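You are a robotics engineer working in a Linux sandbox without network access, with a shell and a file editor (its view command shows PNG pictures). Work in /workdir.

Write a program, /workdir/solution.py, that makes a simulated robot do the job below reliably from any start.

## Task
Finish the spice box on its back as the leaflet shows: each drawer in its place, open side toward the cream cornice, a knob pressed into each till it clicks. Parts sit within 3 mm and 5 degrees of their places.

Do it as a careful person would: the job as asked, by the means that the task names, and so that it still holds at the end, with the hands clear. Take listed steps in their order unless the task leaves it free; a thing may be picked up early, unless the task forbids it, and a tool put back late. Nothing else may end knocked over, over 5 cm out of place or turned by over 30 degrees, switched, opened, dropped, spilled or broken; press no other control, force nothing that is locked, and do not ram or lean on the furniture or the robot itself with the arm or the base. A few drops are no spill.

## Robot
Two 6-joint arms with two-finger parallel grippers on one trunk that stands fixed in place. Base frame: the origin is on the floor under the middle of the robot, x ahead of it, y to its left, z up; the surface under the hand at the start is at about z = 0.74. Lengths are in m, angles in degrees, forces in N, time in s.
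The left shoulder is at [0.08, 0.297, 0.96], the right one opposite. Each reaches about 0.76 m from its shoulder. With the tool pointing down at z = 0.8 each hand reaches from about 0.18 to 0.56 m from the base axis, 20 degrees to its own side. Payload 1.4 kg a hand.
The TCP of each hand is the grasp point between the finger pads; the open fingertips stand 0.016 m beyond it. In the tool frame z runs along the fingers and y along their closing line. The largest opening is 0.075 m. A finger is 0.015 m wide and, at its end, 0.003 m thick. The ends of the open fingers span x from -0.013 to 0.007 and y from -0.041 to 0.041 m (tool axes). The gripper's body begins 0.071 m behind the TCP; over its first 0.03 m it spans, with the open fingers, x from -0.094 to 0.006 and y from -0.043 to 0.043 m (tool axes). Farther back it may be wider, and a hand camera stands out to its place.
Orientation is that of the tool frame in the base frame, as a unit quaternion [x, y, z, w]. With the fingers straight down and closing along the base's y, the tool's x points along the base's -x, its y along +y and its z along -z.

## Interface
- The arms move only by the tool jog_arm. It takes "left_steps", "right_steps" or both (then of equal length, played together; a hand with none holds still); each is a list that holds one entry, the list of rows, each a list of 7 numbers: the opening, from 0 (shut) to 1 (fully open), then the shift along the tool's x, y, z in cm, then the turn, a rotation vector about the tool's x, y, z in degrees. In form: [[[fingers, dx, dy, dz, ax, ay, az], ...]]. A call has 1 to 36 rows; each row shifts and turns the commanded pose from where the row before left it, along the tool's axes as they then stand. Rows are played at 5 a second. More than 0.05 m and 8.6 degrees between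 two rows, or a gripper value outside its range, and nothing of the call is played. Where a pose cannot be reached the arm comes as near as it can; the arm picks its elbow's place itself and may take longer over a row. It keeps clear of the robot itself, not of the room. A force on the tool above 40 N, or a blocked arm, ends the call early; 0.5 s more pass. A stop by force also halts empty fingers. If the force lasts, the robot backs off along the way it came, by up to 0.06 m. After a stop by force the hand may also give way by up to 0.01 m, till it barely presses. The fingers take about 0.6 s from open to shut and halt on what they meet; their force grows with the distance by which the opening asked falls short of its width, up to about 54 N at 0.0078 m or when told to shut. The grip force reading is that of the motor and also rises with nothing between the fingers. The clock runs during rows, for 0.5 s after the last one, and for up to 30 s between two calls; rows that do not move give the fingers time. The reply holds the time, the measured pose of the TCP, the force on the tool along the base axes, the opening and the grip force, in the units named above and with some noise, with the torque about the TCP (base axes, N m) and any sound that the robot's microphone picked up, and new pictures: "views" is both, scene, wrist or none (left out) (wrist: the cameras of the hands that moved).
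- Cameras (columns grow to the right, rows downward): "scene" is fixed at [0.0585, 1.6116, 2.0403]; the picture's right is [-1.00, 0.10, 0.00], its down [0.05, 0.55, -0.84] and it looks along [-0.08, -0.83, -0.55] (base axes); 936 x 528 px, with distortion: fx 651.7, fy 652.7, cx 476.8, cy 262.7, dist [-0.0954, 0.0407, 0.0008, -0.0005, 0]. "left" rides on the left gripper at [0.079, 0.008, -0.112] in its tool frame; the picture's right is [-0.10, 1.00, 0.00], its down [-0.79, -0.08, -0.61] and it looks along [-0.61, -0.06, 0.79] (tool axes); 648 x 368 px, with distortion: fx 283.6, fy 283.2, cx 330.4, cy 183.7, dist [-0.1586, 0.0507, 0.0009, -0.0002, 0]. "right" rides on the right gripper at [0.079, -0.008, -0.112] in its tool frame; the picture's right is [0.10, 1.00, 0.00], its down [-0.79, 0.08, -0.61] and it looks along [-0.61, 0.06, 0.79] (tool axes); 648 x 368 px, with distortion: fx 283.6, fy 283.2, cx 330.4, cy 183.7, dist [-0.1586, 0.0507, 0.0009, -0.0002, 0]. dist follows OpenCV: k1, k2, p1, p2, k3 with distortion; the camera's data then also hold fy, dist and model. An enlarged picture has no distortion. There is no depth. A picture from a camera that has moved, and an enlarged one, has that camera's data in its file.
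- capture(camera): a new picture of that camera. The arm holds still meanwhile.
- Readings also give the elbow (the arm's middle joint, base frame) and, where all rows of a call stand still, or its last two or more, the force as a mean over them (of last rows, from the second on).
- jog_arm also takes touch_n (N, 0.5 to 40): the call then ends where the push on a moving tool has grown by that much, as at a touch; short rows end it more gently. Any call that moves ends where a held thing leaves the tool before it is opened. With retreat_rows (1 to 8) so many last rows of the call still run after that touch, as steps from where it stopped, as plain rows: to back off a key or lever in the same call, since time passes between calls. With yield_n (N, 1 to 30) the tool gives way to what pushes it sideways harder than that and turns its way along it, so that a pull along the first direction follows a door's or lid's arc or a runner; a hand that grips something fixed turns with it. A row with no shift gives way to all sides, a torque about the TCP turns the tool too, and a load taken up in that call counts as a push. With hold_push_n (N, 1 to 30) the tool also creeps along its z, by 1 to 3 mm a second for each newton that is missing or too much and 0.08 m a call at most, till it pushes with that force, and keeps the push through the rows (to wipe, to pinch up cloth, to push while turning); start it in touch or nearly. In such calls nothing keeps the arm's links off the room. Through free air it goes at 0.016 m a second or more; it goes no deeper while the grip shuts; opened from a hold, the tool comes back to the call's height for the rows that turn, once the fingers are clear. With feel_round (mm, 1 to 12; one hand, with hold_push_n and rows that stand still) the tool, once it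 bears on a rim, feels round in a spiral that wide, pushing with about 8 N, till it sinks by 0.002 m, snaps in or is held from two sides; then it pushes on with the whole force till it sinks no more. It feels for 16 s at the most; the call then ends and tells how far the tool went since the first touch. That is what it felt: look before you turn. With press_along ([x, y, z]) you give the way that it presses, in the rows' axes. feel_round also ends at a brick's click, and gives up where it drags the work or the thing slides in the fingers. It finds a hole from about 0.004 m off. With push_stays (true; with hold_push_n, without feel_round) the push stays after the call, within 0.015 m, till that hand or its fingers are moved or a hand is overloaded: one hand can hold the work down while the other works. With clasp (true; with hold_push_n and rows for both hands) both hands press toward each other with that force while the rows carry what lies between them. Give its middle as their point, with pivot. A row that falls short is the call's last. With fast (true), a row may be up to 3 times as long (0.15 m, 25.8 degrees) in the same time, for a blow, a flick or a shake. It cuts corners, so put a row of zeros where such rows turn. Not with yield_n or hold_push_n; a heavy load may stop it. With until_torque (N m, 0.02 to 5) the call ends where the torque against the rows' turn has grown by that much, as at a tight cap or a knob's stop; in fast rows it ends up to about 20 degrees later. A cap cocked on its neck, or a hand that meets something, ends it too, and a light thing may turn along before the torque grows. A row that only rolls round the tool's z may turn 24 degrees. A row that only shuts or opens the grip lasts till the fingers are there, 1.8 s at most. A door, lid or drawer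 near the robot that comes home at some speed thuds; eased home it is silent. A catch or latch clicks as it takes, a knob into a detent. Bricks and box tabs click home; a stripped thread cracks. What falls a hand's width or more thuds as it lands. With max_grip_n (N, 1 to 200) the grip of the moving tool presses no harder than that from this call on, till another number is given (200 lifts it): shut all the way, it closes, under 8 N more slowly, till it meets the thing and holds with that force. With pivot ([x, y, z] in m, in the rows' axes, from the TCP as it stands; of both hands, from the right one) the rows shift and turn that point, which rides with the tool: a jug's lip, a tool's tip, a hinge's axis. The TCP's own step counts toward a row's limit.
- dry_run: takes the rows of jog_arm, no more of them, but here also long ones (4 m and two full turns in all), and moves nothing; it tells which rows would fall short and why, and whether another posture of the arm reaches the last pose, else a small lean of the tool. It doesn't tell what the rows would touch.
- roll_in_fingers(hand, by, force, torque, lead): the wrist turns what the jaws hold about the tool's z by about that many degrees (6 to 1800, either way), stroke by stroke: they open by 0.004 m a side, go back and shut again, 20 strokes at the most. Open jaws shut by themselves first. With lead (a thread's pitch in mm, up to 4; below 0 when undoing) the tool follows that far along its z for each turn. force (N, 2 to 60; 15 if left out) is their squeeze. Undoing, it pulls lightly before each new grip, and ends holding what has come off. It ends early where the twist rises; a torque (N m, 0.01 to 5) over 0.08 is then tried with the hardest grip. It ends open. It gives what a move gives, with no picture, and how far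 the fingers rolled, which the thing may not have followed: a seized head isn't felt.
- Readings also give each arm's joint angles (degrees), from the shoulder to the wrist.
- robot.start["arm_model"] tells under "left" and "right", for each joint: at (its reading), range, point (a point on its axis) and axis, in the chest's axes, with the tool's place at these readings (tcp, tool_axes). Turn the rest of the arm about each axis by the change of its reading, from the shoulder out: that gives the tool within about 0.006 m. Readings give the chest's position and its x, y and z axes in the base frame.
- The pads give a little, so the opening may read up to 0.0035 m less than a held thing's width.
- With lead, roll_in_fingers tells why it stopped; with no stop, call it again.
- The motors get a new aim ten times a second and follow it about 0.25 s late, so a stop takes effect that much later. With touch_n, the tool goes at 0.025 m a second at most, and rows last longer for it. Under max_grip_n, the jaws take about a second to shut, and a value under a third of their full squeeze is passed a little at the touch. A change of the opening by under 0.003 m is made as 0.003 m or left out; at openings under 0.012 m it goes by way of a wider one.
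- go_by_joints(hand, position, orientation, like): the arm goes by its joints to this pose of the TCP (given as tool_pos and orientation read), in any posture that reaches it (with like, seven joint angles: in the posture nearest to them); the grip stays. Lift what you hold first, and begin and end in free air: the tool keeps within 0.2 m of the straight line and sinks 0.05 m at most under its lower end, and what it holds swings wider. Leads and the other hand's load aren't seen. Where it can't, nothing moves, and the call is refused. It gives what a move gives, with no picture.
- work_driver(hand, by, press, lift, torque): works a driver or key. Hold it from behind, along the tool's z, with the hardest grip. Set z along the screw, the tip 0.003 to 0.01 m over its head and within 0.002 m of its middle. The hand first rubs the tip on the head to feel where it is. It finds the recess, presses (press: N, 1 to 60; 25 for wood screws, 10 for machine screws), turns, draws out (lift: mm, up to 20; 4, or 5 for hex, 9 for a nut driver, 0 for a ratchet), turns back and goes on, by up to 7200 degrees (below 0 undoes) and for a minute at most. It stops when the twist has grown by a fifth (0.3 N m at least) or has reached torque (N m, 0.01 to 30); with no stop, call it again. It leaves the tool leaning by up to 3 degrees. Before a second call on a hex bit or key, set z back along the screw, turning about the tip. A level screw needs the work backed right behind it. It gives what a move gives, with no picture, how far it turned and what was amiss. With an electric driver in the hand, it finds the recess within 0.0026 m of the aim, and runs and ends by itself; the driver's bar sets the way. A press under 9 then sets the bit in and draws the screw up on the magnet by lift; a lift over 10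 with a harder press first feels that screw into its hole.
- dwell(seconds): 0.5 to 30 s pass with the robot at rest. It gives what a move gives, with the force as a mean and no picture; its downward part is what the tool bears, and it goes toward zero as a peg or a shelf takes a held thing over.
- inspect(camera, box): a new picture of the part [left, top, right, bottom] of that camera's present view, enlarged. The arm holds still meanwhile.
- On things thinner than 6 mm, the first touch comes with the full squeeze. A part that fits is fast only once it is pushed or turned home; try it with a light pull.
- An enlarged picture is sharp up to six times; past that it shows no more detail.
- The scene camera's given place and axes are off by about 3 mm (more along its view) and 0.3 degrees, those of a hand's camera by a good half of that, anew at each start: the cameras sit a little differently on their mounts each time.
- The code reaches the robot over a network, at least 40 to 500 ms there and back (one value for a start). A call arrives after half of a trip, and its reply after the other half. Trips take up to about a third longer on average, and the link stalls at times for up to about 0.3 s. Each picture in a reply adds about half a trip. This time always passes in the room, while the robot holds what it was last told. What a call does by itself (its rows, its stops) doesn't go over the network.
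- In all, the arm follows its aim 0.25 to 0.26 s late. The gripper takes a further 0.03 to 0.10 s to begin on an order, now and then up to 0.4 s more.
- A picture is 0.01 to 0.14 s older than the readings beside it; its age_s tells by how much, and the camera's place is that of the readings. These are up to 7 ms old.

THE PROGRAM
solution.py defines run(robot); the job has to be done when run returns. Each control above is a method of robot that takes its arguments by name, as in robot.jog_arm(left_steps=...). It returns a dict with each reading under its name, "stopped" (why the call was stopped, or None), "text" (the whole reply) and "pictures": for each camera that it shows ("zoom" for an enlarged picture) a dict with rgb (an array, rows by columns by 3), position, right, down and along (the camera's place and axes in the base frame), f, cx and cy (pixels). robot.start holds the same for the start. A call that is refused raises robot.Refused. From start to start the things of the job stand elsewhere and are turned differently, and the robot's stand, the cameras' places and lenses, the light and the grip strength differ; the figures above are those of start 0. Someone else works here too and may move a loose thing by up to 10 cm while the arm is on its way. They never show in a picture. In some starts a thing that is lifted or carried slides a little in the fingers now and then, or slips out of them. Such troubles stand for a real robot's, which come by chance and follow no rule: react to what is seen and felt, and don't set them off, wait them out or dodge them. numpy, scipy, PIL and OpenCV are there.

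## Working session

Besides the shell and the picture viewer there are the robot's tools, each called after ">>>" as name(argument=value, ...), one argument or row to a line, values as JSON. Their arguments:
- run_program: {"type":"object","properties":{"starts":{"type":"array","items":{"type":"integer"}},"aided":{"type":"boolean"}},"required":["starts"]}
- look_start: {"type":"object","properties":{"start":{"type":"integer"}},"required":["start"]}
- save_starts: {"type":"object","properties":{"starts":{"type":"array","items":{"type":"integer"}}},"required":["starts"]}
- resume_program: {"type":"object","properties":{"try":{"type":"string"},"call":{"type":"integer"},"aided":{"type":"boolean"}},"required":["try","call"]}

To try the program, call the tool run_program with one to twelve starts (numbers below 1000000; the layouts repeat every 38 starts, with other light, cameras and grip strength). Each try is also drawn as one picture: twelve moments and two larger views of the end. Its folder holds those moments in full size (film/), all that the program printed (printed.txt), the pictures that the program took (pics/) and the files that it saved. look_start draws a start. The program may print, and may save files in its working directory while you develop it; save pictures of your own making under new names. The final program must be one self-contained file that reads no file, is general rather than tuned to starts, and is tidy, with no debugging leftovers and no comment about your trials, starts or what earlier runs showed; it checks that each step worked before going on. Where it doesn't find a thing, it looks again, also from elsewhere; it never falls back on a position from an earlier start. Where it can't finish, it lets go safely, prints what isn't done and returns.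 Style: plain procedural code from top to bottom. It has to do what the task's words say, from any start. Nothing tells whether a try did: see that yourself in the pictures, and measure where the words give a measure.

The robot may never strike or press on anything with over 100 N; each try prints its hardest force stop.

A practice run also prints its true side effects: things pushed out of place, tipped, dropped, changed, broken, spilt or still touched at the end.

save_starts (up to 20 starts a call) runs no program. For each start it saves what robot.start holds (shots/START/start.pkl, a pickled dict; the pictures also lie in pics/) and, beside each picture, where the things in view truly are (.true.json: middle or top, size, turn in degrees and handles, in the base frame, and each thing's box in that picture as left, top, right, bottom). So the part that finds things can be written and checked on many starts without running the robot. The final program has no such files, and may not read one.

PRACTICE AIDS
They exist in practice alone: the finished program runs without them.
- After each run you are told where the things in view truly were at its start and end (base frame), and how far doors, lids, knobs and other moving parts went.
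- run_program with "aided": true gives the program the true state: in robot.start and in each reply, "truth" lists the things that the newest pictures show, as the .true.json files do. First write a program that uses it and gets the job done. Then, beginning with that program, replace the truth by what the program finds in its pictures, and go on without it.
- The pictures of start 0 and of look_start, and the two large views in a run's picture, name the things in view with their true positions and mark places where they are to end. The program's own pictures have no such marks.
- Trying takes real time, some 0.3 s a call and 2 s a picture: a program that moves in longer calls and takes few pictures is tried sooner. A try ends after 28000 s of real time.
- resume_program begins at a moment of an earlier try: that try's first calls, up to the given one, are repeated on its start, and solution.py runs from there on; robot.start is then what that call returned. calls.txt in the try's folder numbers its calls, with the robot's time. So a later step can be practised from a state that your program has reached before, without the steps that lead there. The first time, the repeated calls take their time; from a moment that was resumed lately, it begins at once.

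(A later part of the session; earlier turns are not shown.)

```bash
cd /workdir/src && cat p4_plan.py p5_work.py dbg.py t_run.py
```

```text
# ---------------------------------------------------------------- choosing an arm, a grasp and a way

def pointing(heading, tilt, side=0.0):
    """A tool that points down, leaning by a tilt toward a heading; all in degrees."""
    return turn("z", np.multiply(heading, DEG)) @ turn("y", np.pi - np.multiply(tilt, DEG)) @ turn("x", side * DEG)


def is_lying(drawer):
    return bool(drawer.pose[2, 2] < 0.7)


def drawer_grasps(drawer):
    """Grasps on the front plate: the tool's pose in the drawer's frame, the width held, the opening and a cost."""
    grasps = []
    tilts = (-52, -40, -28, -14, 0, 12, 24, 36, 48, 60) + (-120, -105, -90, -75, 75, 90, 105, 120) * is_lying(drawer)
    for heading, tilt in itertools.product((0, 90, 180, 270), tilts):
        width = 2 * drawer.shape.plate[1, int(heading % 180 == 0)]
        grasps.append(SimpleNamespace(pose=shift(-7 * MM * UP) @ pointing(heading, tilt) @ shift(-PAD), width=width,
                                      opening=min(width + 14 * MM, FULL_OPENING), square=True,
                                      cost=0.15 * (width > 50 * MM) + 0.25 * (min(abs(tilt), 60) / 50) ** 2))
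    return grasps


def knob_grasps(frame):
    """Grasps on a knob's head. Only those square to its axis can put it into a hole."""
    level = shift(frame[:3, 3]) @ turn("z", np.arctan2(-frame[1, 2], -frame[0, 2]))
    grasps = []
    for heading, tilt, roll, high in itertools.product((0, 180), range(-30, 46, 6), (0, -14, 14), (0, 2.5 * MM)):
        tool = inverse(frame) @ level @ pointing(heading, tilt) @ shift(-PAD - high * UP)
        for opening in (34 * MM, 27 * MM):
            grasps.append(SimpleNamespace(pose=turn("z", roll * DEG) @ tool, width=21 * MM, opening=opening, square=True,
                                          cost=0.1 * (roll != 0) + 0.15 * (high > 0) + 0.15 * (opening < 30 * MM)))
    for heading, tilt, side in itertools.product(range(0, 360, 20), (-15, 0, 15, 30, 42), (0, -14, 14)):
        tool = inverse(frame) @ level @ shift((5 * MM, 0, -MM * (side == 0))) @ pointing(heading, tilt, side)
        reach = 21 * MM + 16 * MM * abs(np.sin(heading * DEG))
        grasps.append(SimpleNamespace(pose=tool @ shift(-PAD - (side != 0) * 2 * MM * UP), width=21 * MM,
                                      opening=reach + 8 * MM, square=False, cost=0.5 + 0.2 * (side != 0)))
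    return grasps


def strain(job, arm, tools, opening, lift):
    """What it costs to work at each pose and to lift from it; infinite where that cannot be done."""
    joints, room = joints_for(arm, tools)
    room = np.minimum(room, joints_for(arm, shift(lift * UP) @ tools)[1] + 2 * DEG)
    able = np.nonzero((room > 2.5 * DEG) & (abs(joints[:, 0]) < 85 * DEG) & (joints[:, 1] > -45 * DEG))[0]
    tips, rest = hand_points(opening)
    able = able[headroom(job.heights[0], tools[able], tips) > 0.3 * MM]
    able = able[headroom(job.heights[1], tools[able], rest) > 2 * MM]
    cost = np.full(len(tools), np.inf)
    cost[able] = (0.3 * np.clip(1 - room[able] / (15 * DEG), 0, 1) ** 2
                  + 0.2 * (headroom(job.heights[1], tools[able], tips) < 0)
                  + 0.3 * np.clip(1 - headroom(job.heights[2], tools[able], rest) / (12 * MM), 0, 1)
                  + 0.05 * (joints[able, 4] ** 2 + 0.3 * joints[able, 5] ** 2))
    return cost


def strains(job, holds, frames, lift):
    """The strain of each hold (an arm and a grasp) on a thing at each of its poses."""
    table = np.empty((len(holds), len(frames)))
    for arm, opening in itertools.product(job.arms, {grasp.opening for _, grasp in holds}):
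        rows = [k for k, hold in enumerate(holds) if hold[0] is arm and hold[1].opening == opening]
        if rows:
            tools = frames @ np.array([holds[k][1].pose for k in rows])[:, None]
            table[rows] = strain(job, arm, tools.reshape(-1, 4, 4), opening, lift).reshape(len(rows), -1)
    return table


def cell_pose(drawer):
    return shift(np.r_[CELLS[drawer.name], 0] * MM)


def goals_for(job, thing):
    """The poses at which the hand lets go of a thing for good, what each costs, and the drawer that it is about."""
    if thing.shape is not KNOB:
        return shift(np.array([16, 20, 25, 30])[:, None] * MM * UP) @ cell_pose(thing), [0, 0.05, 0.3, 0.6], [thing] * 4
    spins = shift(KNOB_SEAT * UP) @ turn("z", np.arange(0, 360, 12) * DEG)
    bare = [drawer for drawer in job.drawers if drawer.done and drawer.knob is None for _ in spins]
    return (np.array([shift(drawer.pose[:3, 3]) @ spins[k % len(spins)] for k, drawer in enumerate(bare)]),
            [0.25 * (drawer.shape is WIDE) for drawer in bare], bare)


def resting_places(job, thing):
    """Poses on free spots of the board at which to set a thing down, and what each costs."""
    spots = lattice((-0.15, -0.36, BOARD), (0.1, 0.36, BOARD), 0.028)
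    radius = 28 * MM if thing.shape is KNOB else 48 * MM if is_lying(thing) else length(thing.shape.plate[1]) + 2 * MM
    disc = np.vstack([circle(np.zeros(3), r, 20)[:, :3] for r in np.arange(radius, 0, -10 * MM)])
    spots = spots[headroom(job.heights[1], shift(spots), disc) > -MM]
    crowded = headroom(job.heights[2], shift(spots), disc * 1.3) < -MM
    order = np.argsort(crowded + job.random.uniform(0, 0.9, len(spots)) + 2 * abs(spots[:, 1]))[:45]
    spots, headings = np.repeat(spots[order], 15, 0), np.tile(np.arange(15) * 24 * DEG, len(order))
    if thing.shape is KNOB:
        frames = lying_knob(spots, headings, 76 * DEG if thing.pose[2, 2] > -0.7 else 115 * DEG)
    else:
        frames = shift(spots + 70 * MM * UP) @ turn("z", headings)
    costs = 0.15 * np.repeat(crowded[order], 15)
    if thing.shape is KNOB or not is_lying(thing):
        return frames, costs
    up = np.round(thing.pose[2, :3])
    level = twist(np.r_[np.cross(up, UP) * np.pi / 2, 0, 0, 0]) @ shift(-thing.shape.middle)
    level = shift(-carried(level, thing.shape.solids[0])[:, 2].min() * UP) @ level
    return np.concatenate([frames, shift(spots) @ turn("z", headings) @ level]), np.r_[costs, costs]


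def plan_move(job, thing):
    """The first move of the cheapest way to a thing's place: at once, or set down and grasped anew on the way."""
    map_room(job, without=thing)
    if thing.shape is KNOB:
        thing.pose = thing.pose @ turn("z", np.arctan2(thing.pose[2, 1], thing.pose[2, 0]))
        grasps = knob_grasps(thing.pose)
        if not 0.1 < thing.pose[2, 2] < 0.4:
            grasps += knob_grasps(lying_knob(np.zeros(3), 0))
    else:
        grasps = drawer_grasps(thing)
    holds = list(itertools.product(job.arms, grasps))
    own = np.array([1 + grasp.cost for _, grasp in holds])
    goals, goal_costs, drawers = goals_for(job, thing)
    taking = strains(job, holds, thing.pose[None], 40 * MM)[:, 0]
    for arm, tool in thing.failed:
        misses = untwist(inverse(tool) @ thing.pose @ np.array([grasp.pose for _, grasp in holds]))
        taking += 0.6 * np.array([a is arm for a, _ in holds]) * (length(misses[:, :3]) < 20 * DEG)
    giving = np.full((len(holds), len(goals)), np.inf)
    able = [k for k, (_, grasp) in enumerate(holds) if grasp.square
            and (thing.shape is not KNOB or grasp.pose[2, 2] < -0.1)]
    giving[able] = strains(job, [holds[k] for k in able], goals, (35 if thing.shape is KNOB else 72) * MM) + goal_costs
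    best = (own + taking + giving.min(1)).argmin()
    cost, end = (own + taking + giving.min(1))[best], giving[best].argmin()
    move = SimpleNamespace(hold=holds[best], target=goals[end], drawer=drawers[end], cost=cost)
    if cost > 2.3:
        useful = np.union1d(*(np.argsort(costs)[:min(np.isfinite(costs).sum(), 70)]
                              for costs in (own + taking, own + giving.min(1))))
        places, place_costs = resting_places(job, thing)
        resting = strains(job, [holds[k] for k in useful], places, 50 * MM) + place_costs
        onward = giving.min(1)[useful]
        for _ in range(2):
            remaining = (resting + (own[useful] + onward)[:, None]).min(0, initial=np.inf)
            onward = np.minimum(onward, (resting + remaining).min(1, initial=np.inf))
        ways = resting + remaining + (own + taking)[useful, None]
        if ways.min(initial=np.inf) < cost:
            best, end = np.unravel_index(ways.argmin(), ways.shape)
            move = SimpleNamespace(hold=holds[useful[best]], target=places[end], drawer=None, cost=ways.min())
    map_room(job)
    return move if np.isfinite(move.cost) else None


# ---------------------------------------------------------------- looking for things

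def table_points(centre=None, radius=1.0):
    """Points over the table around the box at which a loose thing may lie."""
    points = lattice((*AREA[0] + 0.02, BOARD + 0.01), (*AREA[1] - 0.03, BOARD + 0.01), 0.02)
    points = points[(abs(points[:, 0] - 0.01) > 0.1) | (abs(points[:, 1]) > 0.135)]
    return points if centre is None else points[length(points[:, :2] - centre[:2]) < radius]


def look_over(job, points):
    """Fresh pictures of some points, from both arms as need be."""
    first, wanted = len(job.shots), np.full(len(points), 2)
    arms = sorted(job.arms, key=lambda arm: length(points.mean(0) - arm.root[:3, 3]))
    for arm in arms:
        mine = (arm is arms[1]) | (length(points - arm.root[:3, 3]) < length(points - arms[1].root[:3, 3]) + 0.1)
        if (wanted[mine] > 0).mean() > 0.05 if mine.any() else False:
            use(job, arm)
            wanted[mine] = survey(job, arm, points[mine], wanted[mine])
    return job.shots[first:]


def search(job, thing):
    """Look for a lost thing: first around where it was, then all over the table."""
    for points in ([table_points(thing.last_seen, 0.14)] if thing.last_seen is not None else []) + [table_points()]:
        job.surveyed = False
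        map_room(job)
        shots = look_over(job, points)
        job.surveyed = True
        if shots:
            (find_knobs if thing.shape is KNOB else find_drawers)(job, shots)
        map_room(job)
        if thing.pose is not None:
            return True
    return False


def lose(job, thing, near=None):
    log("  LOST", thing.name)  #dbg
    thing.last_seen, thing.pose = middle(thing) if near is None else near, None
    map_room(job)


def surroundings(thing, margin):
    points = carried(thing.pose, np.vstack(thing.shape.solids))
    return corners(np.array([points.min(0) - margin, points.max(0) + margin]))


def see_again(job, arm, thing, margin=8 * MM):
    """Measure a thing in an enlarged picture. Gives the picture, or None if the thing is not there."""
    shot = photograph(job, arm, surroundings(thing, margin))
    if thing.shape is KNOB:
        match = fit_knob(thing.pose, [shot], [in_red(shot)], 6, (3, 3, 1.5), (12, 8, 5, 3))
        if match.share < 0.6:
            match = max(match, knob_at(thing.pose[:3, 3], [shot]), key=lambda match: match.share)
    else:
        match = fit(thing.shape.front, thing.pose, [shot], loose(5, 4), (12, 8))
        match = fit_drawer(thing.shape, match.pose, [shot], 3, 2)
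    log("  see", thing.name, f"zoom {shot.zoom:.1f} hits {match.hits} share {match.share:.2f}", untwist(inverse(thing.pose) @ match.pose) / np.r_[[DEG] * 3, [MM] * 3], match.pose[:3, 3] / MM)  #dbg
    if match.share < 0.4 or match.hits < 25:
        return None
    thing.pose = match.pose
    return shot


def study_sides(job, drawer):
    """Look at a drawer from more sides till it is plain which one is open."""
    for _ in range(5):
        if side_known(drawer):
            return True
        grids, options = side_points(drawer)[:, ::12, ::9].reshape(len(drawer.votes), -1, 3), []
        normals = (drawer.pose @ drawer.shape.sides)[:, :3, 0]
        for arm in job.arms:
            postures = viewpoints(job, arm, middle(drawer), 0.15, 0.33, 20 * MM)
            cameras = camera_at(arm, postures)
            eyes, gain = cameras[:, None, :3, 3], 0
            for grid, normal, vote in zip(grids, normals, drawer.votes):
                shown = in_view(arm.lens, pixels(arm.lens, carried(inverse(cameras), grid)))
                facing = np.clip(unit(eyes[:, 0] - grid.mean(0)) @ normal / 0.55, 0, 1)
                gain = gain + (shown & unblocked(job, grid, eyes, drawer)).all(1) * facing ** 2 * min(np.exp(vote), 1)
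            gain = gain * job.random.uniform(0.85, 1, len(gain)) * (1 if arm is job.active else 0.7)
            options += [(gain.max(), arm, postures[gain.argmax()])] if len(gain) else []
        _, arm, posture = max(options, key=lambda option: option[0])
        use(job, arm)
        travel(job, arm, posture)
        shot = see_again(job, arm, drawer)
        if shot is None:
            lose(job, drawer)
            return False
        judge_sides(job, drawer, [shot])
        log("  sides", drawer.name, drawer.votes)  #dbg
    return drawer.votes[0] - drawer.votes[1:].max() > 0.5


# ---------------------------------------------------------------- taking and setting down

def over(job, arm, tool, least, room=12 * MM):
    """A posture straight above a pose, high enough for the hand and its load to travel to."""
    tools = shift((least + np.arange(0, 90, 8) * MM)[:, None] * UP) @ tool
    joints, slack = joints_for(arm, tools)
    reachable = max(np.cumprod(slack > 0.5 * DEG).sum(), 1)
    free = headroom(job.heights[2], tools[:reachable], moving_points(arm)) > room
    return joints[free.argmax() if free.any() else reachable - 1]


def glide(job, arm, goal, pace=0.25, **options):
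    """Move the tool along a straight line."""
    start = tool_now(arm)
    motion = untwist(inverse(start) @ goal)
    shares = np.linspace(0, 1, int(length(motion[3:]) / (20 * MM)) + 2)[1:]
    return follow(job, arm, joints_for(arm, start @ twist(shares[:, None] * motion))[0], pace, **options)


def rise(job, arm, least):
    glide(job, arm, tool_at(arm, over(job, arm, tool_now(arm), least)))


def set_fingers(job, arm, opening, **options):
    play(job, arm, arm.joints, grip=opening / FULL_OPENING, still=3, **options)


def holds(arm, grasp):
    return -5 * MM < arm.opening - grasp.width < (3 * MM if grasp.square else 13 * MM)


def take(job, arm, thing, grasp):
    """Pick a thing up. Gives its pose in the tool's frame, or None."""
    arm.grip = 1.0
    travel(job, arm, over(job, arm, thing.pose @ grasp.pose, 35 * MM))
    planned = thing.pose
    if see_again(job, arm, thing) is None:
        lose(job, thing)
        return None
    if thing.shape is KNOB:
        thing.pose = spun_like(thing.pose, planned)
    change = untwist(inverse(planned) @ thing.pose)
    if length(change[3:]) > 5 * MM or length(change[:3]) > 8 * DEG:
        return None
    tool = thing.pose @ grasp.pose
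    arm.grip = grasp.opening / FULL_OPENING
    above = shift(22 * MM * UP) @ tool
    arrived = (glide(job, arm, above) and settle(job, arm, above, PAD, 2 * MM, 2 * DEG, tries=4) is not None
               and glide(job, arm, shift(MM * UP) @ tool, 0.15) and settle(job, arm, tool, PAD, MM, 1.5 * DEG, tries=6))
    if arrived:
        set_fingers(job, arm, 0)
    log("  take", arrived, arm.opening / MM, untwist(inverse(tool) @ tool_now(arm)) / np.r_[[DEG] * 3, [MM] * 3])  #dbg
    if not arrived or not holds(arm, grasp):
        thing.failed.append((arm, tool))
        set_fingers(job, arm, grasp.opening)
        rise(job, arm, 35 * MM)
        return None
    held = inverse(tool_now(arm)) @ thing.pose
    held[1, 3] *= not grasp.square
    thing.last_seen, thing.pose = middle(thing), None
    arm.load = carried(held, thing.shape.skin)
    map_room(job)
    rise(job, arm, 35 * MM)
    return held


def spun_like(frame, other):
    """A knob's frame, spun about its axis to agree with another frame."""
    relative = inverse(frame) @ other
    return frame @ turn("z", np.arctan2(relative[1, 0] - relative[0, 1], relative[0, 0] + relative[1, 1]))


def let_go(job, arm, opening):
    set_fingers(job, arm, opening)
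    arm.load = np.zeros((0, 3))


def see_held(job, arm, thing, held):
    """Measure how a thing sits in the fingers. Gives None where the picture does not tell."""
    thing.pose = tool_now(arm) @ held
    shot = see_again(job, arm, thing)
    frame, thing.pose = thing.pose, None
    if shot is None:
        return None
    held = inverse(shot.tool) @ frame
    arm.load = carried(held, thing.shape.skin)
    return held


def set_down(job, arm, thing, grasp, held, target):
    """Stand or lay a thing on the board."""
    travel(job, arm, over(job, arm, target @ inverse(held), 25 * MM))
    if holds(arm, grasp) and grasp.square:
        seen = see_held(job, arm, thing, held)
        held = held if seen is None else seen
    if not holds(arm, grasp):
        return False
    tool = target @ inverse(held)
    tool = shift((BOARD - carried(tool, arm.load)[:, 2].min()) * UP) @ tool
    glide(job, arm, shift(5 * MM * UP) @ tool)
    settle(job, arm, shift(4 * MM * UP) @ tool, held[:3, 3], 2 * MM, DEG, tries=4)
    dip(job, arm, held[:3, 3], (tool @ held)[2, 3] - MM)
    thing.pose = tool_now(arm) @ held
    let_go(job, arm, grasp.opening)
    map_room(job)
    rise(job, arm, 35 * MM)
    return True


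def shoulder_step(arm, joints, tip, height):
    """The posture in which the shoulder alone has brought a point of the tool to a height."""
    step = np.eye(6)[1]
    now, then = carried(tool_at(arm, np.array([joints, joints + step * DEG])), tip)[:, 2]
    return joints + step * DEG * (height - now) / (then - now)


def dip(job, arm, tip, height):
    """Lower a point of the tool by the shoulder alone, whose arc no other joint's sticking can bend."""
    aim = arm.aim.copy()
    aim[1] = shoulder_step(arm, arm.joints, tip, height)[1] + arm.trail[1, 1]
    return play(job, arm, aim, pace=0.08)


def poise(job, arm, entry, tip, gap, within, lean):
    """Settle a little above a pose, on the shoulder's arc through it."""
    above = tool_at(arm, shoulder_step(arm, joints_for(arm, entry)[0], tip, carried(entry, tip)[2] + gap))
    if length(carried(above, tip) - carried(tool_now(arm), tip)) > 7 * MM:
        glide(job, arm, shift(2 * MM * UP) @ above)
    return settle(job, arm, entry, tip, within, lean, gap)


# ---------------------------------------------------------------- the drawers

def box_seen(job, arm, held_points, around=None):
    """A picture of the box past a held thing, and the shift from true places to those that the arm goes by."""
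    shot = photograph(job, arm, around)
    free, shot.free = shot.free, shot.free.copy()
    for offset in np.eye(3) * 3 * MM:
        paint(shot.free, shot, carried(shot.tool, np.vstack([held_points + offset, held_points - offset])), 0)
    anchored = anchor(shot, 80)
    shot.free = free
    return (camera_at(arm, shot.joints, shot.way) @ shot.seat @ inverse(shot.pose)) if anchored else np.eye(4)


def insert_drawer(job, arm, drawer, grasp, held, target):
    """Lower a held drawer into its cell and let it go. Gives False if it is still held or was lost."""
    mouth = shift(70 * MM * UP) @ cell_pose(drawer)
    travel(job, arm, over(job, arm, mouth @ inverse(held), 14 * MM, 6 * MM))
    for attempt in range(4):
        if not holds(arm, grasp):
            return False
        drift = box_seen(job, arm, carried(held, drawer.shape.solids[0]))
        seen = see_held(job, arm, drawer, held)
        if seen is None:
            return False
        held, foot = seen, carried(seen, -70 * MM * UP)
        poise(job, arm, drift @ mouth @ inverse(held), foot, 4 * MM, 0.7 * MM, 0.8 * DEG)
        dip(job, arm, foot, drift[2, 3] - 12 * MM)
        depth = -carried(inverse(drift) @ tool_now(arm), foot)[2]
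        log("  entered", depth / MM, (inverse(drift @ mouth) @ tool_now(arm) @ held)[:3, 3] / MM, arm.force)  #dbg
        if depth > 6 * MM:
            glide(job, arm, drift @ target @ inverse(held), 0.15)
            left = (inverse(drift @ target) @ tool_now(arm) @ held)[2, 3]
            log("  lowered", untwist(inverse(drift @ target) @ tool_now(arm) @ held) / np.r_[[DEG] * 3, [MM] * 3], arm.force)  #dbg
            if left < 15 * MM:
                let_go(job, arm, grasp.width + 8 * MM)
                drawer.pose = cell_pose(drawer)
                map_room(job)
                rise(job, arm, 30 * MM)
                return True
        glide(job, arm, shift(14 * MM * UP) @ drift @ mouth @ inverse(held))
    return False


def place(job, thing):
    """Bring one thing to its place, by as many moves as it takes."""
    for _ in range(8):
        if thing.pose is None and not search(job, thing):
            return False
        if thing.shape is not KNOB and not study_sides(job, thing):
            continue
        move = plan_move(job, thing)
        if move is None:
            return False
        arm, grasp = move.hold
        log("MOVE", thing.name, arm.name, f"cost {move.cost:.2f}", "to", move.drawer and move.drawer.name, thing.pose[:3, 3] / MM, move.target[:3, 3] / MM, "tilt", np.arccos(-(thing.pose @ grasp.pose)[2, 2]) // DEG, np.arccos(-(move.target @ grasp.pose)[2, 2]) // DEG, grasp.square)  #dbg
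        use(job, arm)
        held = take(job, arm, thing, grasp)
        if held is None:
            continue
        if move.drawer is None:
            set_down(job, arm, thing, grasp, held, move.target)
        elif insert_drawer(job, arm, thing, grasp, held, move.target):
            thing.done = True
            arm.grip = 1.0
            set_fingers(job, arm, FULL_OPENING)
            see_again(job, arm, thing)
            return True
        else:
            return False
    return False


def get_ready(robot):
    """Find the box, learn both arms' errors and find the loose things. Gives None if the box is not seen."""
    def thing(name, shape):
        return SimpleNamespace(name=name, shape=shape, pose=None, last_seen=None, done=False, knob=None, failed=[])

    job = SimpleNamespace(robot=robot, arms=[new_arm(name, robot.start) for name in SHOULDERS], shots=[],
                          drawers=[thing(name, NARROW if x > 0 else WIDE) for name, (x, _) in CELLS.items()],
                          knobs=[thing("knob", KNOB) for _ in CELLS], leaflet=shift((0.16, 0, TABLE)),
                          surveyed=False, random=np.random.default_rng(0))
    for arm in job.arms:
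        arm.lens = develop(arm, robot.start["pictures"][arm.name])
        regain_aim(job, arm)
    map_room(job)
    job.active, points = job.arms[1], table_points()
    wanted = np.full(len(points), 2)
    for arm, other in (job.arms, job.arms[::-1]):
        use(job, arm)
        if not meet_box(job, arm):
            return None
        if not other.sights:
            other.root = arm.root @ shift(other.shoulder - arm.shoulder)
        map_room(job)
        study_box(job, arm, 9)
        shots = [shot for shot in job.shots if shot.arm is arm]
        arm.board_tint = board_tint(shots)
        wanted -= sighted_from(arm, np.array([shot.joints for shot in shots]), points).sum(0)
        mine = (points[:, 1] * arm.shoulder[1] > 0) | bool(other.sights)
        wanted[mine] = survey(job, arm, points[mine], wanted[mine])
    find_leaflet(job, job.shots)
    find_drawers(job, job.shots)
    find_knobs(job, job.shots)
    job.surveyed = True
    map_room(job)
    return job
import pickle, os, time
np.set_printoptions(precision=2, suppress=True, linewidth=200)
DBG = SimpleNamespace(file=None, n=0, calls=0, truth={}, shots=[], t=0, trails=[], verbose=False)
def log(*a):
    if DBG.file is None: DBG.file = open('log.txt', 'w')
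    print(f'[{DBG.calls}]', *a, file=DBG.file, flush=True)
def trace(job, arm, reply):
    DBG.t = reply['time']
    tail = [l for l in reply['text'].split('\n') if not l.startswith(('time', 'left_', 'right_', 'chest', 'left joints allow', 'right joints allow'))]
    if reply['stopped'] or any(tail): log('   !', arm.name, reply['stopped'], ' | '.join(tail)[:400])
class Counted:
    def __init__(s, r): s.r = r; s.Refused = r.Refused; s.start = r.start
    def __getattr__(s, k):
        def f(**a):
            DBG.calls += 1
            out = getattr(s.r, k)(**a)
            if out.get('truth'): DBG.truth = out['truth']
            return out
        return f
def keep(job, shot):
    d = {k: v for k, v in vars(shot).items() if k not in ('arm', 'tone')}
    d.update(hand=shot.arm.name, truth=DBG.truth, call=DBG.calls, opening=shot.arm.opening)
    d['rgb'] = cv2.imencode('.png', d['rgb'])[1]; d['free'] = cv2.imencode('.png', d['free'])[1]
    shot.id = DBG.calls
    os.makedirs('s', exist_ok=True); pickle.dump(d, open(f's/{DBG.calls:04d}.pkl', 'wb'))
class Pk(pickle.Pickler):
    def persistent_id(s, o):
        for n in ('NARROW', 'WIDE', 'KNOB'):
            if o is globals().get(n): return n
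        if isinstance(o, Counted): return 'robot'
        if isinstance(o, np.ndarray) and o.ndim == 3 and o.dtype == np.float32 and o.size > 500000: return 'tone'
class Un(pickle.Unpickler):
    def persistent_load(s, n): return globals().get(n) if n.isupper() else None
def dump(job, name):
    shots = job.shots
    if name != 'ready': job.shots = []
    with open(name + '.pkl', 'wb') as f: Pk(f).dump((job, DBG.calls))
    pickle.dump(DBG.trails, open('trails.pkl', 'wb'))
    job.shots = shots; log('DUMP', name)
def undump(path):
    job, DBG.calls = Un(open(path, 'rb')).load()
    for s in job.shots: s.tone = cv2.GaussianBlur(np.sqrt(s.rgb.astype(np.float32) / 255), (0, 0), 0.7 * s.grain)
    return job


def run(robot):
    robot = Counted(robot)
    job = get_ready(robot)
    dump(job, 'ready')
    for drawer in job.drawers:
        ok = place(job, drawer)
        dump(job, drawer.name)
        log('RESULT', drawer.name, ok)
        if not ok: break
    park(job, job.active)
    dump(job, 'drawers')
    print(DBG.calls, DBG.t)
```

```bash
cd /workdir/src && cat p1_base.py
```

```text
"""Finish the spice box: seven drawers into their cells, then a knob pressed into each.

Places are kept in the box's frame: the origin is the middle of its face, x points to the cornice and z up.
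Each arm first learns its own errors from pictures of the box; all else is then measured with the hand cameras.
"""
import functools
import itertools
from types import SimpleNamespace

import cv2
import numpy as np
from scipy.spatial.transform import Rotation

MM, DEG = 0.001, np.pi / 180
UP = np.array([0.0, 0.0, 1.0])

# The work: sizes of the parts, and the cell that the leaflet gives to each drawer.
FACE_HEIGHT, BOARD, TABLE = 0.825, -76 * MM, -85 * MM
CELLS = {"blue": (27.5, 82.5), "teal": (27.5, 27.5), "green": (27.5, -27.5), "yellow": (27.5, -82.5),
         "purple": (-27.5, 73.33), "orange": (-27.5, 0.0), "cream": (-27.5, -73.33)}
CARCASS = np.array([(-61, -116, -76), (61, 116, 0)]) * MM
CORNICE = np.array([(61, -124, -76), (70, 124, 8)]) * MM
CREST = np.array([(70, -110, -76), (101, 110, -55)]) * MM
FEET = np.array([(-74, -112, -76), (-61, 112, -4)]) * MM
RACK = np.array([(-160, -170, -76), (-130, 170, -64)]) * MM
PLANK = np.array([(-195, -400, -85), (135, 400, -76)]) * MM
KNOB_SEAT = 14.5 * MM
AREA = np.array([(-230, -540), (220, 540)]) * MM

# The arms: joint ranges, the wrist's place in the tool frame, and how far each joint trails and jumps.
SHOULDERS = {"left": (0.06, 0.3, 0.96), "right": (0.06, -0.3, 0.96)}
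WRIST = np.array([-44.0, 0.0, -166.2]) * MM
LOWEST = np.array([-148, -88, 2, -88, -88, -118]) * DEG
HIGHEST = np.array([148, 118, 175, 88, 88, 118]) * DEG
TRAIL = np.array([0.42, 1.6, 1.0, 1.35, 1.2, 1.0]) * DEG
JUMP = np.array([0.35, 0.55, 0.6, 0.5, 0.45, 0.35]) * DEG
# Under a light pull a joint gives by these shares of it: at once, and over five seconds.
FLEX, CREEP = np.array([0.4, 0.05, 0.12, 0.12, 0.04, 0.08]), np.array([0.35, 0.04, 0.1, 0.04, 0.01, 0.02])
EASE = 0.55 * TRAIL * (FLEX + CREEP)
ROW_UNITS = np.r_[[DEG] * 3, [10 * MM] * 3]
FULL_OPENING, PAD = 75 * MM, np.array([-2.5, 0, 9.5]) * MM

# An arm's errors: joint offsets, sag per N m, gear play, the stand's place and the camera's seat.
OFFSET, SAG, PLAY, STAND, SEAT = (slice(k, k + 6) for k in range(0, 30, 6))
ERROR_UNITS = np.r_[[DEG] * 21, [MM] * 3, [DEG] * 3, [MM] * 3]
USUAL_ERRORS = ERROR_UNITS * np.r_[[0] * 6, 0, 0.055, 0.02, 0.35, 0.55, 0, -0.14, -0.05, -0.02, -0.08, -0.13, -0.1,
                                   0, -0.9, 0, 0, 0, 0, [0] * 6]
ERROR_SPREAD = ERROR_UNITS * np.r_[0.5, 0.4, 0.6, 4, 1.5, 2.5, 0.01, 0.02, 0.03, 0.15, 0.2, 0.01, [0.03] * 6,
                                   0.2, 0.3, 1, 40, 40, 10, 0.17, 0.17, 0.17, 1.7, 1.7, 3]
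VIEW_SCATTER = np.diag(np.r_[[0.1 * DEG] * 3, [0.4 * MM] * 3] ** 2)


# ---------------------------------------------------------------- poses

def pose(rotation, position):
    shape = np.broadcast_shapes(np.shape(rotation)[:-2], np.shape(position)[:-1])
    out = np.zeros(shape + (4, 4))
    out[..., :3, :3], out[..., :3, 3], out[..., 3, 3] = rotation, position, 1
    return out


def shift(position):
    return pose(np.eye(3), position)


def turn(axis, angle):
    vector = np.multiply.outer(angle, np.eye(3)["xyz".index(axis)])
    return twist(np.concatenate([vector, 0 * vector], -1))


def twist(motion):
    """The pose for a rotation vector followed by a position."""
    motion = np.asarray(motion, float)
    rotation = Rotation.from_rotvec(motion[..., :3].reshape(-1, 3)).as_matrix()
    return pose(rotation.reshape(motion.shape[:-1] + (3, 3)), motion[..., 3:])


def untwist(frame):
    vector = Rotation.from_matrix(frame[..., :3, :3].reshape(-1, 3, 3)).as_rotvec()
    return np.concatenate([vector.reshape(frame.shape[:-2] + (3,)), frame[..., :3, 3]], -1)


def inverse(frame):
    back = np.swapaxes(frame[..., :3, :3], -1, -2)
    return pose(back, -(back @ frame[..., :3, 3:])[..., 0])


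def carried(frame, points):
    """Points of a frame (or of each of several frames) in the outer frame."""
    origin = frame[..., :3, 3] if np.ndim(points) == 1 else frame[..., None, :3, 3]
    return points @ np.swapaxes(frame[..., :3, :3], -1, -2) + origin


def length(vectors):
    return np.linalg.norm(vectors, axis=-1)


def unit(vectors):
    return vectors / np.maximum(length(vectors), 1e-12)[..., None]


def corners(block):
    return np.array(list(itertools.product(*np.transpose(block))))


def lattice(low, high, step):
    axes = [np.linspace(a, b, int(np.ceil((b - a) / step)) + 1) for a, b in zip(low, high)]
    return np.stack(np.meshgrid(*axes, indexing="ij"), -1).reshape(-1, len(axes))


def crossed(points, eye, block):
    """Whether a block lies between the points and the eye."""
    way = np.where(abs(eye - points) < 1e-9, 1e-9, eye - points)
    low, high = (block[0] + 0.3 * MM - points) / way, (block[1] - 0.3 * MM - points) / way
    enter, leave = np.minimum(low, high).max(-1), np.maximum(low, high).min(-1)
    return (leave > np.maximum(enter, 0)) & (enter < 1)


# ---------------------------------------------------------------- the arm's geometry and its errors

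def forward(joints):
    """The tool's pose, seen from the shoulder."""
    swing, upper, elbow, wrist, side, roll = (joints[..., k, None] for k in range(6))
    outward = np.concatenate([np.cos(swing), np.sin(swing), 0 * swing], -1)
    pitch = upper + elbow + wrist
    links = [np.sin(a) * outward + np.cos(a) * UP
             for a in (upper, upper + elbow - 13.76 * DEG, pitch, pitch + np.pi / 2)]
    centre = 0.02 * outward + 0.264 * links[0] + 0.2522 * links[1] + 0.074 * links[2]
    z = np.cos(side) * links[2] + np.sin(side) * np.cross(UP, outward)
    x = np.cos(roll) * links[3] + np.sin(roll) * np.cross(z, links[3])
    rotation = np.stack([x, np.cross(z, x), z], -1)
    return pose(rotation, centre - rotation @ WRIST)


def backward(tool):
    """The joints for a pose seen from the shoulder, and how far the elbow is from being stretched."""
    centre, x, z = carried(tool, WRIST), tool[..., :3, 0], tool[..., :3, 2]
    swing = np.arctan2(centre[..., 1], centre[..., 0])
    cos, sin = np.cos(swing), np.sin(swing)
    pitch = np.arctan2(z[..., 0] * cos + z[..., 1] * sin, z[..., 2]) % (2 * np.pi)
    side = np.arcsin(np.clip(z[..., 1] * cos - z[..., 0] * sin, -1, 1))
    unrolled = np.stack([np.cos(pitch) * cos, np.cos(pitch) * sin, -np.sin(pitch)], -1)
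    roll = np.arctan2((x * np.cross(z, unrolled)).sum(-1), (x * unrolled).sum(-1))
    out = length(centre[..., :2]) - 0.02 - 0.074 * np.sin(pitch)
    rise = centre[..., 2] - 0.074 * np.cos(pitch)
    bend = np.arccos(np.clip((out ** 2 + rise ** 2 - 0.264 ** 2 - 0.2522 ** 2) / (2 * 0.264 * 0.2522), -1, 1))
    upper = np.arctan2(out, rise) - np.arctan2(0.2522 * np.sin(bend), 0.264 + 0.2522 * np.cos(bend))
    elbow = bend + 13.76 * DEG
    return np.stack([swing, upper, elbow, pitch - upper - elbow, side, roll], -1), bend


def deflection(errors, joints, way):
    """How far the links stand from where the motors read."""
    upper, elbow, wrist, side = (joints[..., k] for k in range(1, 5))
    pitch = upper + elbow + wrist
    on_wrist = np.sin(pitch) * (1.0 + 0.52 * np.cos(side))
    on_elbow = on_wrist + 5.2 * np.sin(upper + elbow - 13.76 * DEG)
    load = np.stack([0 * side, on_elbow + 8.3 * np.sin(upper), on_elbow, on_wrist,
                     0.52 * np.sin(side) * np.cos(pitch), 0 * side], -1)
    return errors[OFFSET] + errors[SAG] * load + errors[PLAY] * way


def tool_at(arm, joints, way=0, errors=None):
    errors = arm.errors if errors is None else errors
    return arm.root @ twist(errors[STAND]) @ forward(joints + deflection(errors, joints, way))


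def tool_now(arm):
    return tool_at(arm, arm.joints, arm.way)


def camera_at(arm, joints, way=0, errors=None):
    errors = arm.errors if errors is None else errors
    return tool_at(arm, joints, way, errors) @ arm.mount @ twist(errors[SEAT])


def joints_for(arm, tool):
    """The readings that put the true tool at a pose, and the room left to the nearest joint's end."""
    links, bend = backward(inverse(arm.root @ twist(arm.errors[STAND])) @ tool)
    joints = links - deflection(arm.errors, links - deflection(arm.errors, links, 0), 0)
    return joints, np.minimum(np.minimum(joints - LOWEST, HIGHEST - joints).min(-1), bend - 8 * DEG)


def error_slopes(arm, joints, way):
    """How the camera's pose changes with each of the arm's errors."""
    back = inverse(camera_at(arm, joints, way))
    return np.stack([untwist(camera_at(arm, joints, way, arm.errors + step) @ back) / 1e-6
                     for step in np.eye(30) * 1e-6], -1)


def camera_doubt(arm, joints, way=0):
    slopes = error_slopes(arm, joints, way)
    return slopes @ arm.doubt @ np.swapaxes(slopes, -1, -2) + VIEW_SCATTER


def calibrate(arm):
    """Fit the arm's errors to all its sights of the box."""
    joints, way, seen, weight = (np.array(column) for column in zip(*arm.sights))
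    for _ in range(4):
        miss = untwist(seen @ inverse(camera_at(arm, joints, way)))
        slopes = error_slopes(arm, joints, way)
        trust = weight / (1 + np.einsum("ni,nij,nj->n", miss, weight, miss) / 30)[:, None, None]
        pull = np.swapaxes(slopes, 1, 2) @ trust
        arm.doubt = np.linalg.inv((pull @ slopes).sum(0) + np.diag(ERROR_SPREAD ** -2))
        arm.errors = arm.errors + arm.doubt @ ((pull @ miss[..., None]).sum(0)[:, 0]
                                               + (USUAL_ERRORS - arm.errors) / ERROR_SPREAD ** 2)


# ---------------------------------------------------------------- the hand's shape and what is in its way

def hand_parts(opening):
    """Convex parts of the gripper in the tool frame: fingertips, finger roots, their slides and the body."""
    tip = [(3, 16, 3), (-8, 16, 3), (6, 6, 4), (-14, 8, 4), (8, -10, 7), (-25, -10, 7)]
    root = [(8, -10, 7), (-25, -10, 7), (11, -44, 22), (-46, -44, 22)]
    slide = [(11, -44, 22), (-94, -52, 22), (13, -75, 24), (-94, -75, 24)]
    parts = [np.array([(x * MM, side * (opening / 2 + outer * thick * MM), z * MM) for x, z, thick in shape
                       for outer in (0, 1)]) for shape in (tip, root, slide) for side in (1, -1)]
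    return parts + [corners(np.array([(-94, -43, -90), (10, 43, -66)]) * MM)]


@functools.cache
def hand_points(opening):
    """Points on the hand's surface: those of the fingertips, and those of all the rest."""
    parts = hand_parts(opening)
    spans = [np.linspace(a, b, count) for part, count in zip(parts, (3, 3, 3, 3, 6, 6, 6))
             for a, b in itertools.combinations(part, 2)]
    points = np.vstack(spans)
    points = points[np.unique(np.round(points / (5 * MM)), axis=0, return_index=True)[1]]
    points = points[(points[:, 2] > -67 * MM) | (points[:, 0] > 9 * MM) | (abs(points[:, 1]) > 42 * MM)]
    ring = np.array([(np.cos(a), np.sin(a), 0) for a in np.arange(8) * np.pi / 4])
    camera = np.array([(x, y, z) for x, z in ((90, -96), (104, -112), (88, -126), (74, -108)) for y in (-19, 0, 19)])
    rest = [points[points[:, 2] < -11 * MM], camera * MM, np.linspace((10, 0, -108), (70, 0, -108), 4) * MM,
            WRIST + 55 * MM * ring, WRIST + 32 * MM * ring + 50 * MM * UP]
    return points[points[:, 2] >= -11 * MM], np.vstack(rest)


def map_cells(points):
    return (np.clip((points[..., 0] + 0.7) / (2 * MM) + 0.5, 0, 599).astype(np.int32),
            np.clip((points[..., 1] + 0.9) / (2 * MM) + 0.5, 0, 899).astype(np.int32))


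def raise_map(heights, points, top=None):
    """Raise the map to a solid's top all over its footprint."""
    patch = np.zeros(heights.shape, np.uint8)
    cv2.fillConvexPoly(patch, cv2.convexHull(np.column_stack(map_cells(points)[::-1])), 1)
    np.maximum(heights, points[:, 2].max() if top is None else top, out=heights, where=patch > 0)


def map_room(job, without=None):
    """Map the height of all that a hand could meet, grown sideways by 2, 6 and 12 mm."""
    heights = np.full((600, 900), TABLE, np.float32)
    for block in (PLANK, RACK, CARCASS, CORNICE, CREST, FEET):
        raise_map(heights, corners(block))
    trunk = job.arms[0].root @ shift(-job.arms[0].shoulder)
    for block in ([(-0.2, -0.44, 0), (0.15, 0.44, 0.855)], [(-0.2, -0.07, 0), (0.05, 0.07, 2)],
                  [(0, 0.24, 0), (0.12, 0.36, 1.0)], [(0, -0.36, 0), (0.12, -0.24, 1.0)]):
        raise_map(heights, carried(trunk, corners(np.array(block))))
    x, y = np.meshgrid(np.arange(600) * 2 * MM - 0.7, np.arange(900) * 2 * MM - 0.9, indexing="ij")
    x, y, _ = carried(inverse(job.leaflet), np.dstack([x, y, 0 * x])).transpose(2, 0, 1)
    sheet = (abs(y) < (0.22 if job.surveyed else 0.35)) & (x < 0.25)
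    np.maximum(heights, TABLE + np.minimum(2 * (x + 5 * MM), 0.275), out=heights, where=sheet)
    if not job.surveyed:
        raise_map(heights, np.c_[corners(AREA), np.zeros(4)])
    for thing in job.drawers + job.knobs:
        if thing is not without and thing.pose is not None:
            for part in thing.shape.solids:
                raise_map(heights, carried(thing.pose, part))
    job.heights = [cv2.dilate(heights, cv2.getStructuringElement(cv2.MORPH_ELLIPSE, (size, size)))
                   for size in (3, 7, 13)]


def headroom(heights, frames, points):
    """For each frame, how far the lowest of its points stands over the map."""
    out = np.empty(len(frames))
    for k in range(0, len(frames), 4000):
        placed = carried(frames[k:k + 4000].astype(np.float32), points.astype(np.float32))
        out[k:k + 4000] = (placed[..., 2] - heights[map_cells(placed)]).min(-1)
    return out


# ---------------------------------------------------------------- moving an arm

def new_arm(name, start):
    arm = SimpleNamespace(name=name, shoulder=np.array(SHOULDERS[name]), errors=USUAL_ERRORS.copy(),
                          doubt=np.diag(ERROR_SPREAD ** 2), sights=[], way=np.zeros(6), joints=None,
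                          trail=np.array([-TRAIL, TRAIL]), grip=1.0, load=np.zeros((0, 3)))
    read(arm, start)
    side = 1 if name == "right" else -1
    arm.mount = pose(Rotation.from_matrix([[0.0975 * side, -0.7871, -0.6091], [0.9952, 0.0771 * side, 0.0597 * side],
                                           [0, -0.612, 0.7909]]).as_matrix(), (0.079, -0.00775 * side, -0.11235))
    arm.root = shift(arm.shoulder - (0.44, -0.06, FACE_HEIGHT))
    arm.lens_bias = start["pictures"][name]["position"] - arm.shoulder - (forward(arm.joints) @ arm.mount)[:3, 3]
    arm.aim = arm.joints.copy()
    return arm


def read(arm, reply):
    """Take the joints from the tool's reading and the dials together, and follow the play in their gears."""
    rotation = Rotation.from_quat(reply[arm.name + "_orientation"]).as_matrix()
    told = pose(rotation, np.array(reply[arm.name + "_tool_pos"]) - arm.shoulder)
    side = 1 if arm.name == "right" else -1
    dials = np.array(reply[arm.name + "_joint angles"])[[0, 1, 3, 4, 5, 6]] - (0, 0, 0, 0, 90, 0)
    dials = dials * (side, 1, 1, 1, -side, side) * DEG
    misses = untwist(inverse(told) @ forward(dials + np.vstack([np.zeros(6), np.eye(6) * 1e-5]))) * (1, 1, 1, 15, 15, 15)
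    slopes = (misses[1:] - misses[0]) / 1e-5
    joints = dials - np.linalg.solve(slopes @ slopes.T + np.eye(6), slopes @ misses[0])
    if arm.joints is not None:
        arm.way = np.clip(arm.way + (joints - arm.joints) / (0.15 * DEG), -1, 1)
    arm.joints, arm.opening = joints, reply[arm.name + "_gripper_width"]
    arm.force, arm.text = np.array(reply[arm.name + "_ft_force"]), reply["text"]


def regain_aim(job, arm):
    """Make the commanded pose known again by sending the arm to where it is."""
    here = forward(np.clip(arm.joints, LOWEST + DEG, HIGHEST - DEG))
    try:
        read(arm, job.robot.go_by_joints(hand=arm.name, position=(here[:3, 3] + arm.shoulder).tolist(),
                                         orientation=Rotation.from_matrix(here[:3, :3]).as_quat().tolist()))
    except job.robot.Refused:
        log("regain refused")  #dbg
    arm.aim = backward(here)[0]


def play(job, arm, aims, grip=None, still=1, pace=1.0, **options):
    """Send the joints' aim through some postures. Tells whether all rows were played."""
    arm.grip = arm.grip if grip is None else float(np.clip(grip, 0, 1))
    path = [arm.aim]
    for aim in np.clip(np.reshape(aims, (-1, 6)), LOWEST + 0.3 * DEG, HIGHEST - 0.3 * DEG):
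        frames = forward(np.linspace(path[-1], aim, 21))
        steps = untwist(inverse(frames[:-1]) @ frames[1:])
        count = 20 * max(length(steps[:, 3:]).max() / (40 * MM), length(steps[:, :3]).max() / (7.5 * DEG)) / pace
        path += list(np.linspace(path[-1], aim, max(int(np.ceil(count)), 1) + 1)[1:])
    commanded, rows = forward(arm.aim), []
    for frame in forward(np.array(path))[1:]:
        step = np.round(untwist(inverse(commanded) @ frame) / ROW_UNITS, 2)
        commanded = commanded @ twist(step * ROW_UNITS)
        rows.append([arm.grip, *np.roll(step, 3).tolist()])
    rows += [[arm.grip] + [0.0] * 6] * still
    for k in range(0, len(rows), 36):
        reply = job.robot.jog_arm(**{arm.name + "_steps": [rows[k:k + 36]]}, **options)
        read(arm, reply)
        trace(job, arm, reply)  #dbg
        if reply["stopped"] or "out of reach" in reply["text"]:
            regain_aim(job, arm)
            return False
    arm.aim = backward(commanded)[0]
    return True


def follow(job, arm, postures, pace=1.0, **options):
    """Bring the joints through some postures, each aim leading by what its joint trails."""
    aims, last = [], arm.joints
    for posture in np.reshape(postures, (-1, 6)):
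        moving, lead = abs(posture - last) > 0.02 * DEG, np.where(posture > last, arm.trail[1], arm.trail[0])
        aims += [last + lead * moving] * (len(aims) == 0) + [posture + lead * moving]
        before, last = last, posture
    done = play(job, arm, aims, pace=pace, **options)
    trailing = arm.aim - arm.joints
    if done: DBG.trails.append((arm.name, arm.joints, last - before, trailing, pace, len(arm.load)))  #dbg
    for side, went in enumerate((last - before < -DEG, last - before > DEG)):
        usual = went & done & (abs(trailing - arm.trail[side]) < TRAIL)
        arm.trail[side] += 0.25 * (trailing - arm.trail[side]) * usual
    return done


def settle(job, arm, goal, tip, within, lean, gap=0.0, tries=12):
    """Bring a point of the tool to its place in a goal pose, or a gap above it on the shoulder's arc through it.

    A joint that has far to go is made to jump; the others creep under a pull too light to break them loose.
    """
    weights = 1 / np.r_[[lean] * 3, within, within, 0.6 * gap or within]
    pull, stuck = np.zeros(6), np.zeros(6)
    for attempt in range(tries + 1):
        frames = tool_at(arm, arm.joints + np.vstack([np.zeros(6), np.eye(6) * 1e-5]), arm.way)
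        frames = np.concatenate([frames, goal[None]])
        changes = np.c_[untwist(frames[1:] @ inverse(frames[0]))[:, :3],
                        carried(frames[1:], tip) - carried(frames[0], tip)]
        if gap:
            changes[:, :5] -= np.outer(changes[:, 5] / changes[1, 5], changes[1, :5])
            changes[6, 5] += gap
        slopes, miss = (changes[:6] * weights).T / 1e-5, changes[6] * weights
        off = max(length(miss[:3]), length(miss[3:5]), abs(miss[5]))
        if off < 1 or attempt == tries:
            log("  settle", attempt, changes[6] / np.r_[[DEG] * 3, [MM] * 3])  #dbg
            return off < 2
        step = np.linalg.solve(slopes.T @ slopes + np.diag(0.02 / EASE ** 2), slopes.T @ miss)
        way = np.sign(step)
        step -= arm.errors[PLAY] * (way - arm.way) * (abs(step) > 0.03 * DEG)
        lead, jumping, before = np.where(way > 0, arm.trail[1], arm.trail[0]), abs(step) > 0.65 * JUMP, arm.joints
        pull = np.clip((step + FLEX * pull) / (FLEX + CREEP), -0.55 * TRAIL, 0.55 * TRAIL) * ~jumping.any()
        stuck *= jumping & (way == np.sign(stuck))
        if not play(job, arm, before + pull + (step + lead + stuck) * jumping, still=1 if jumping.any() else 24):
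            return False
        if DBG.verbose: log("     ", changes[6] / np.r_[[DEG] * 3, [MM] * 3], step / DEG, jumping * 1, (arm.joints - before) / DEG)  #dbg
        stuck = np.where(abs(arm.joints - before) < 0.4 * JUMP, stuck + 0.6 * JUMP * way, 0)
    return False


def moving_points(arm):
    return np.vstack(hand_points(round(max(arm.opening, arm.grip * FULL_OPENING), 3)) + (arm.load,))


def travel(job, arm, goal):
    """Go to a posture through free air, straight or by way of higher postures."""
    points = moving_points(arm)
    for _ in range(2):
        lifts = np.array([(0, 0, 0, 0, 0, 0)] + [(0, -a, -b, c, 0, 0) for a, b, c in
                         ((5, 0, 0), (10, 0, 0), (18, 0, 0), (30, 0, 0), (5, 8, 4), (10, 16, 8), (16, 26, 12))]) * DEG
        ends = np.array([arm.joints, goal])
        vias = [(np.linspace(*ends, 4)[1:3] + lift) for lift in lifts]
        vias += [ends + (a, b) for a in lifts for b in lifts]
        routes = np.array([[ends[0], *np.clip(via, LOWEST + 3 * DEG, HIGHEST - 3 * DEG), ends[1]] for via in vias])
        samples = np.concatenate([np.linspace(routes[:, k], routes[:, k + 1], count, axis=1)
                                  for k, count in enumerate((10, 24, 10))], 1)
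        frames = tool_at(arm, samples)
        room = headroom(job.heights[2], frames.reshape(-1, 4, 4), points).reshape(len(routes), -1)
        gone = np.cumsum(length(np.diff(frames[..., :3, 3], axis=1, prepend=frames[:, :1, :3, 3])), 1)
        wanted = np.minimum(room[:, :1] + 0.4 * gone, room[:, -1:] + 0.4 * (gone[:, -1:] - gone))
        lack = np.maximum(np.minimum(wanted, 35 * MM) - room, 0).max(1)
        best = (gone[:, -1] + 30 * lack).argmin()
        if lack[best] > 10 * MM: log("  tight route", lack[best], room[best].min())  #dbg
        if follow(job, arm, routes[best, 1:], still=2):
            return True
    return False


def park(job, arm):
    side = np.sign(arm.shoulder[1])
    if abs(arm.joints[0] - side * 45 * DEG) > 5 * DEG or tool_now(arm)[2, 3] < 0.17:
        travel(job, arm, np.array([side * 45, 0, 88, 72, 0, 0]) * DEG)


def use(job, arm):
    """Clear the table's air for one arm."""
    if job.active not in (None, arm):
        park(job, job.active)
    job.active = arm
```

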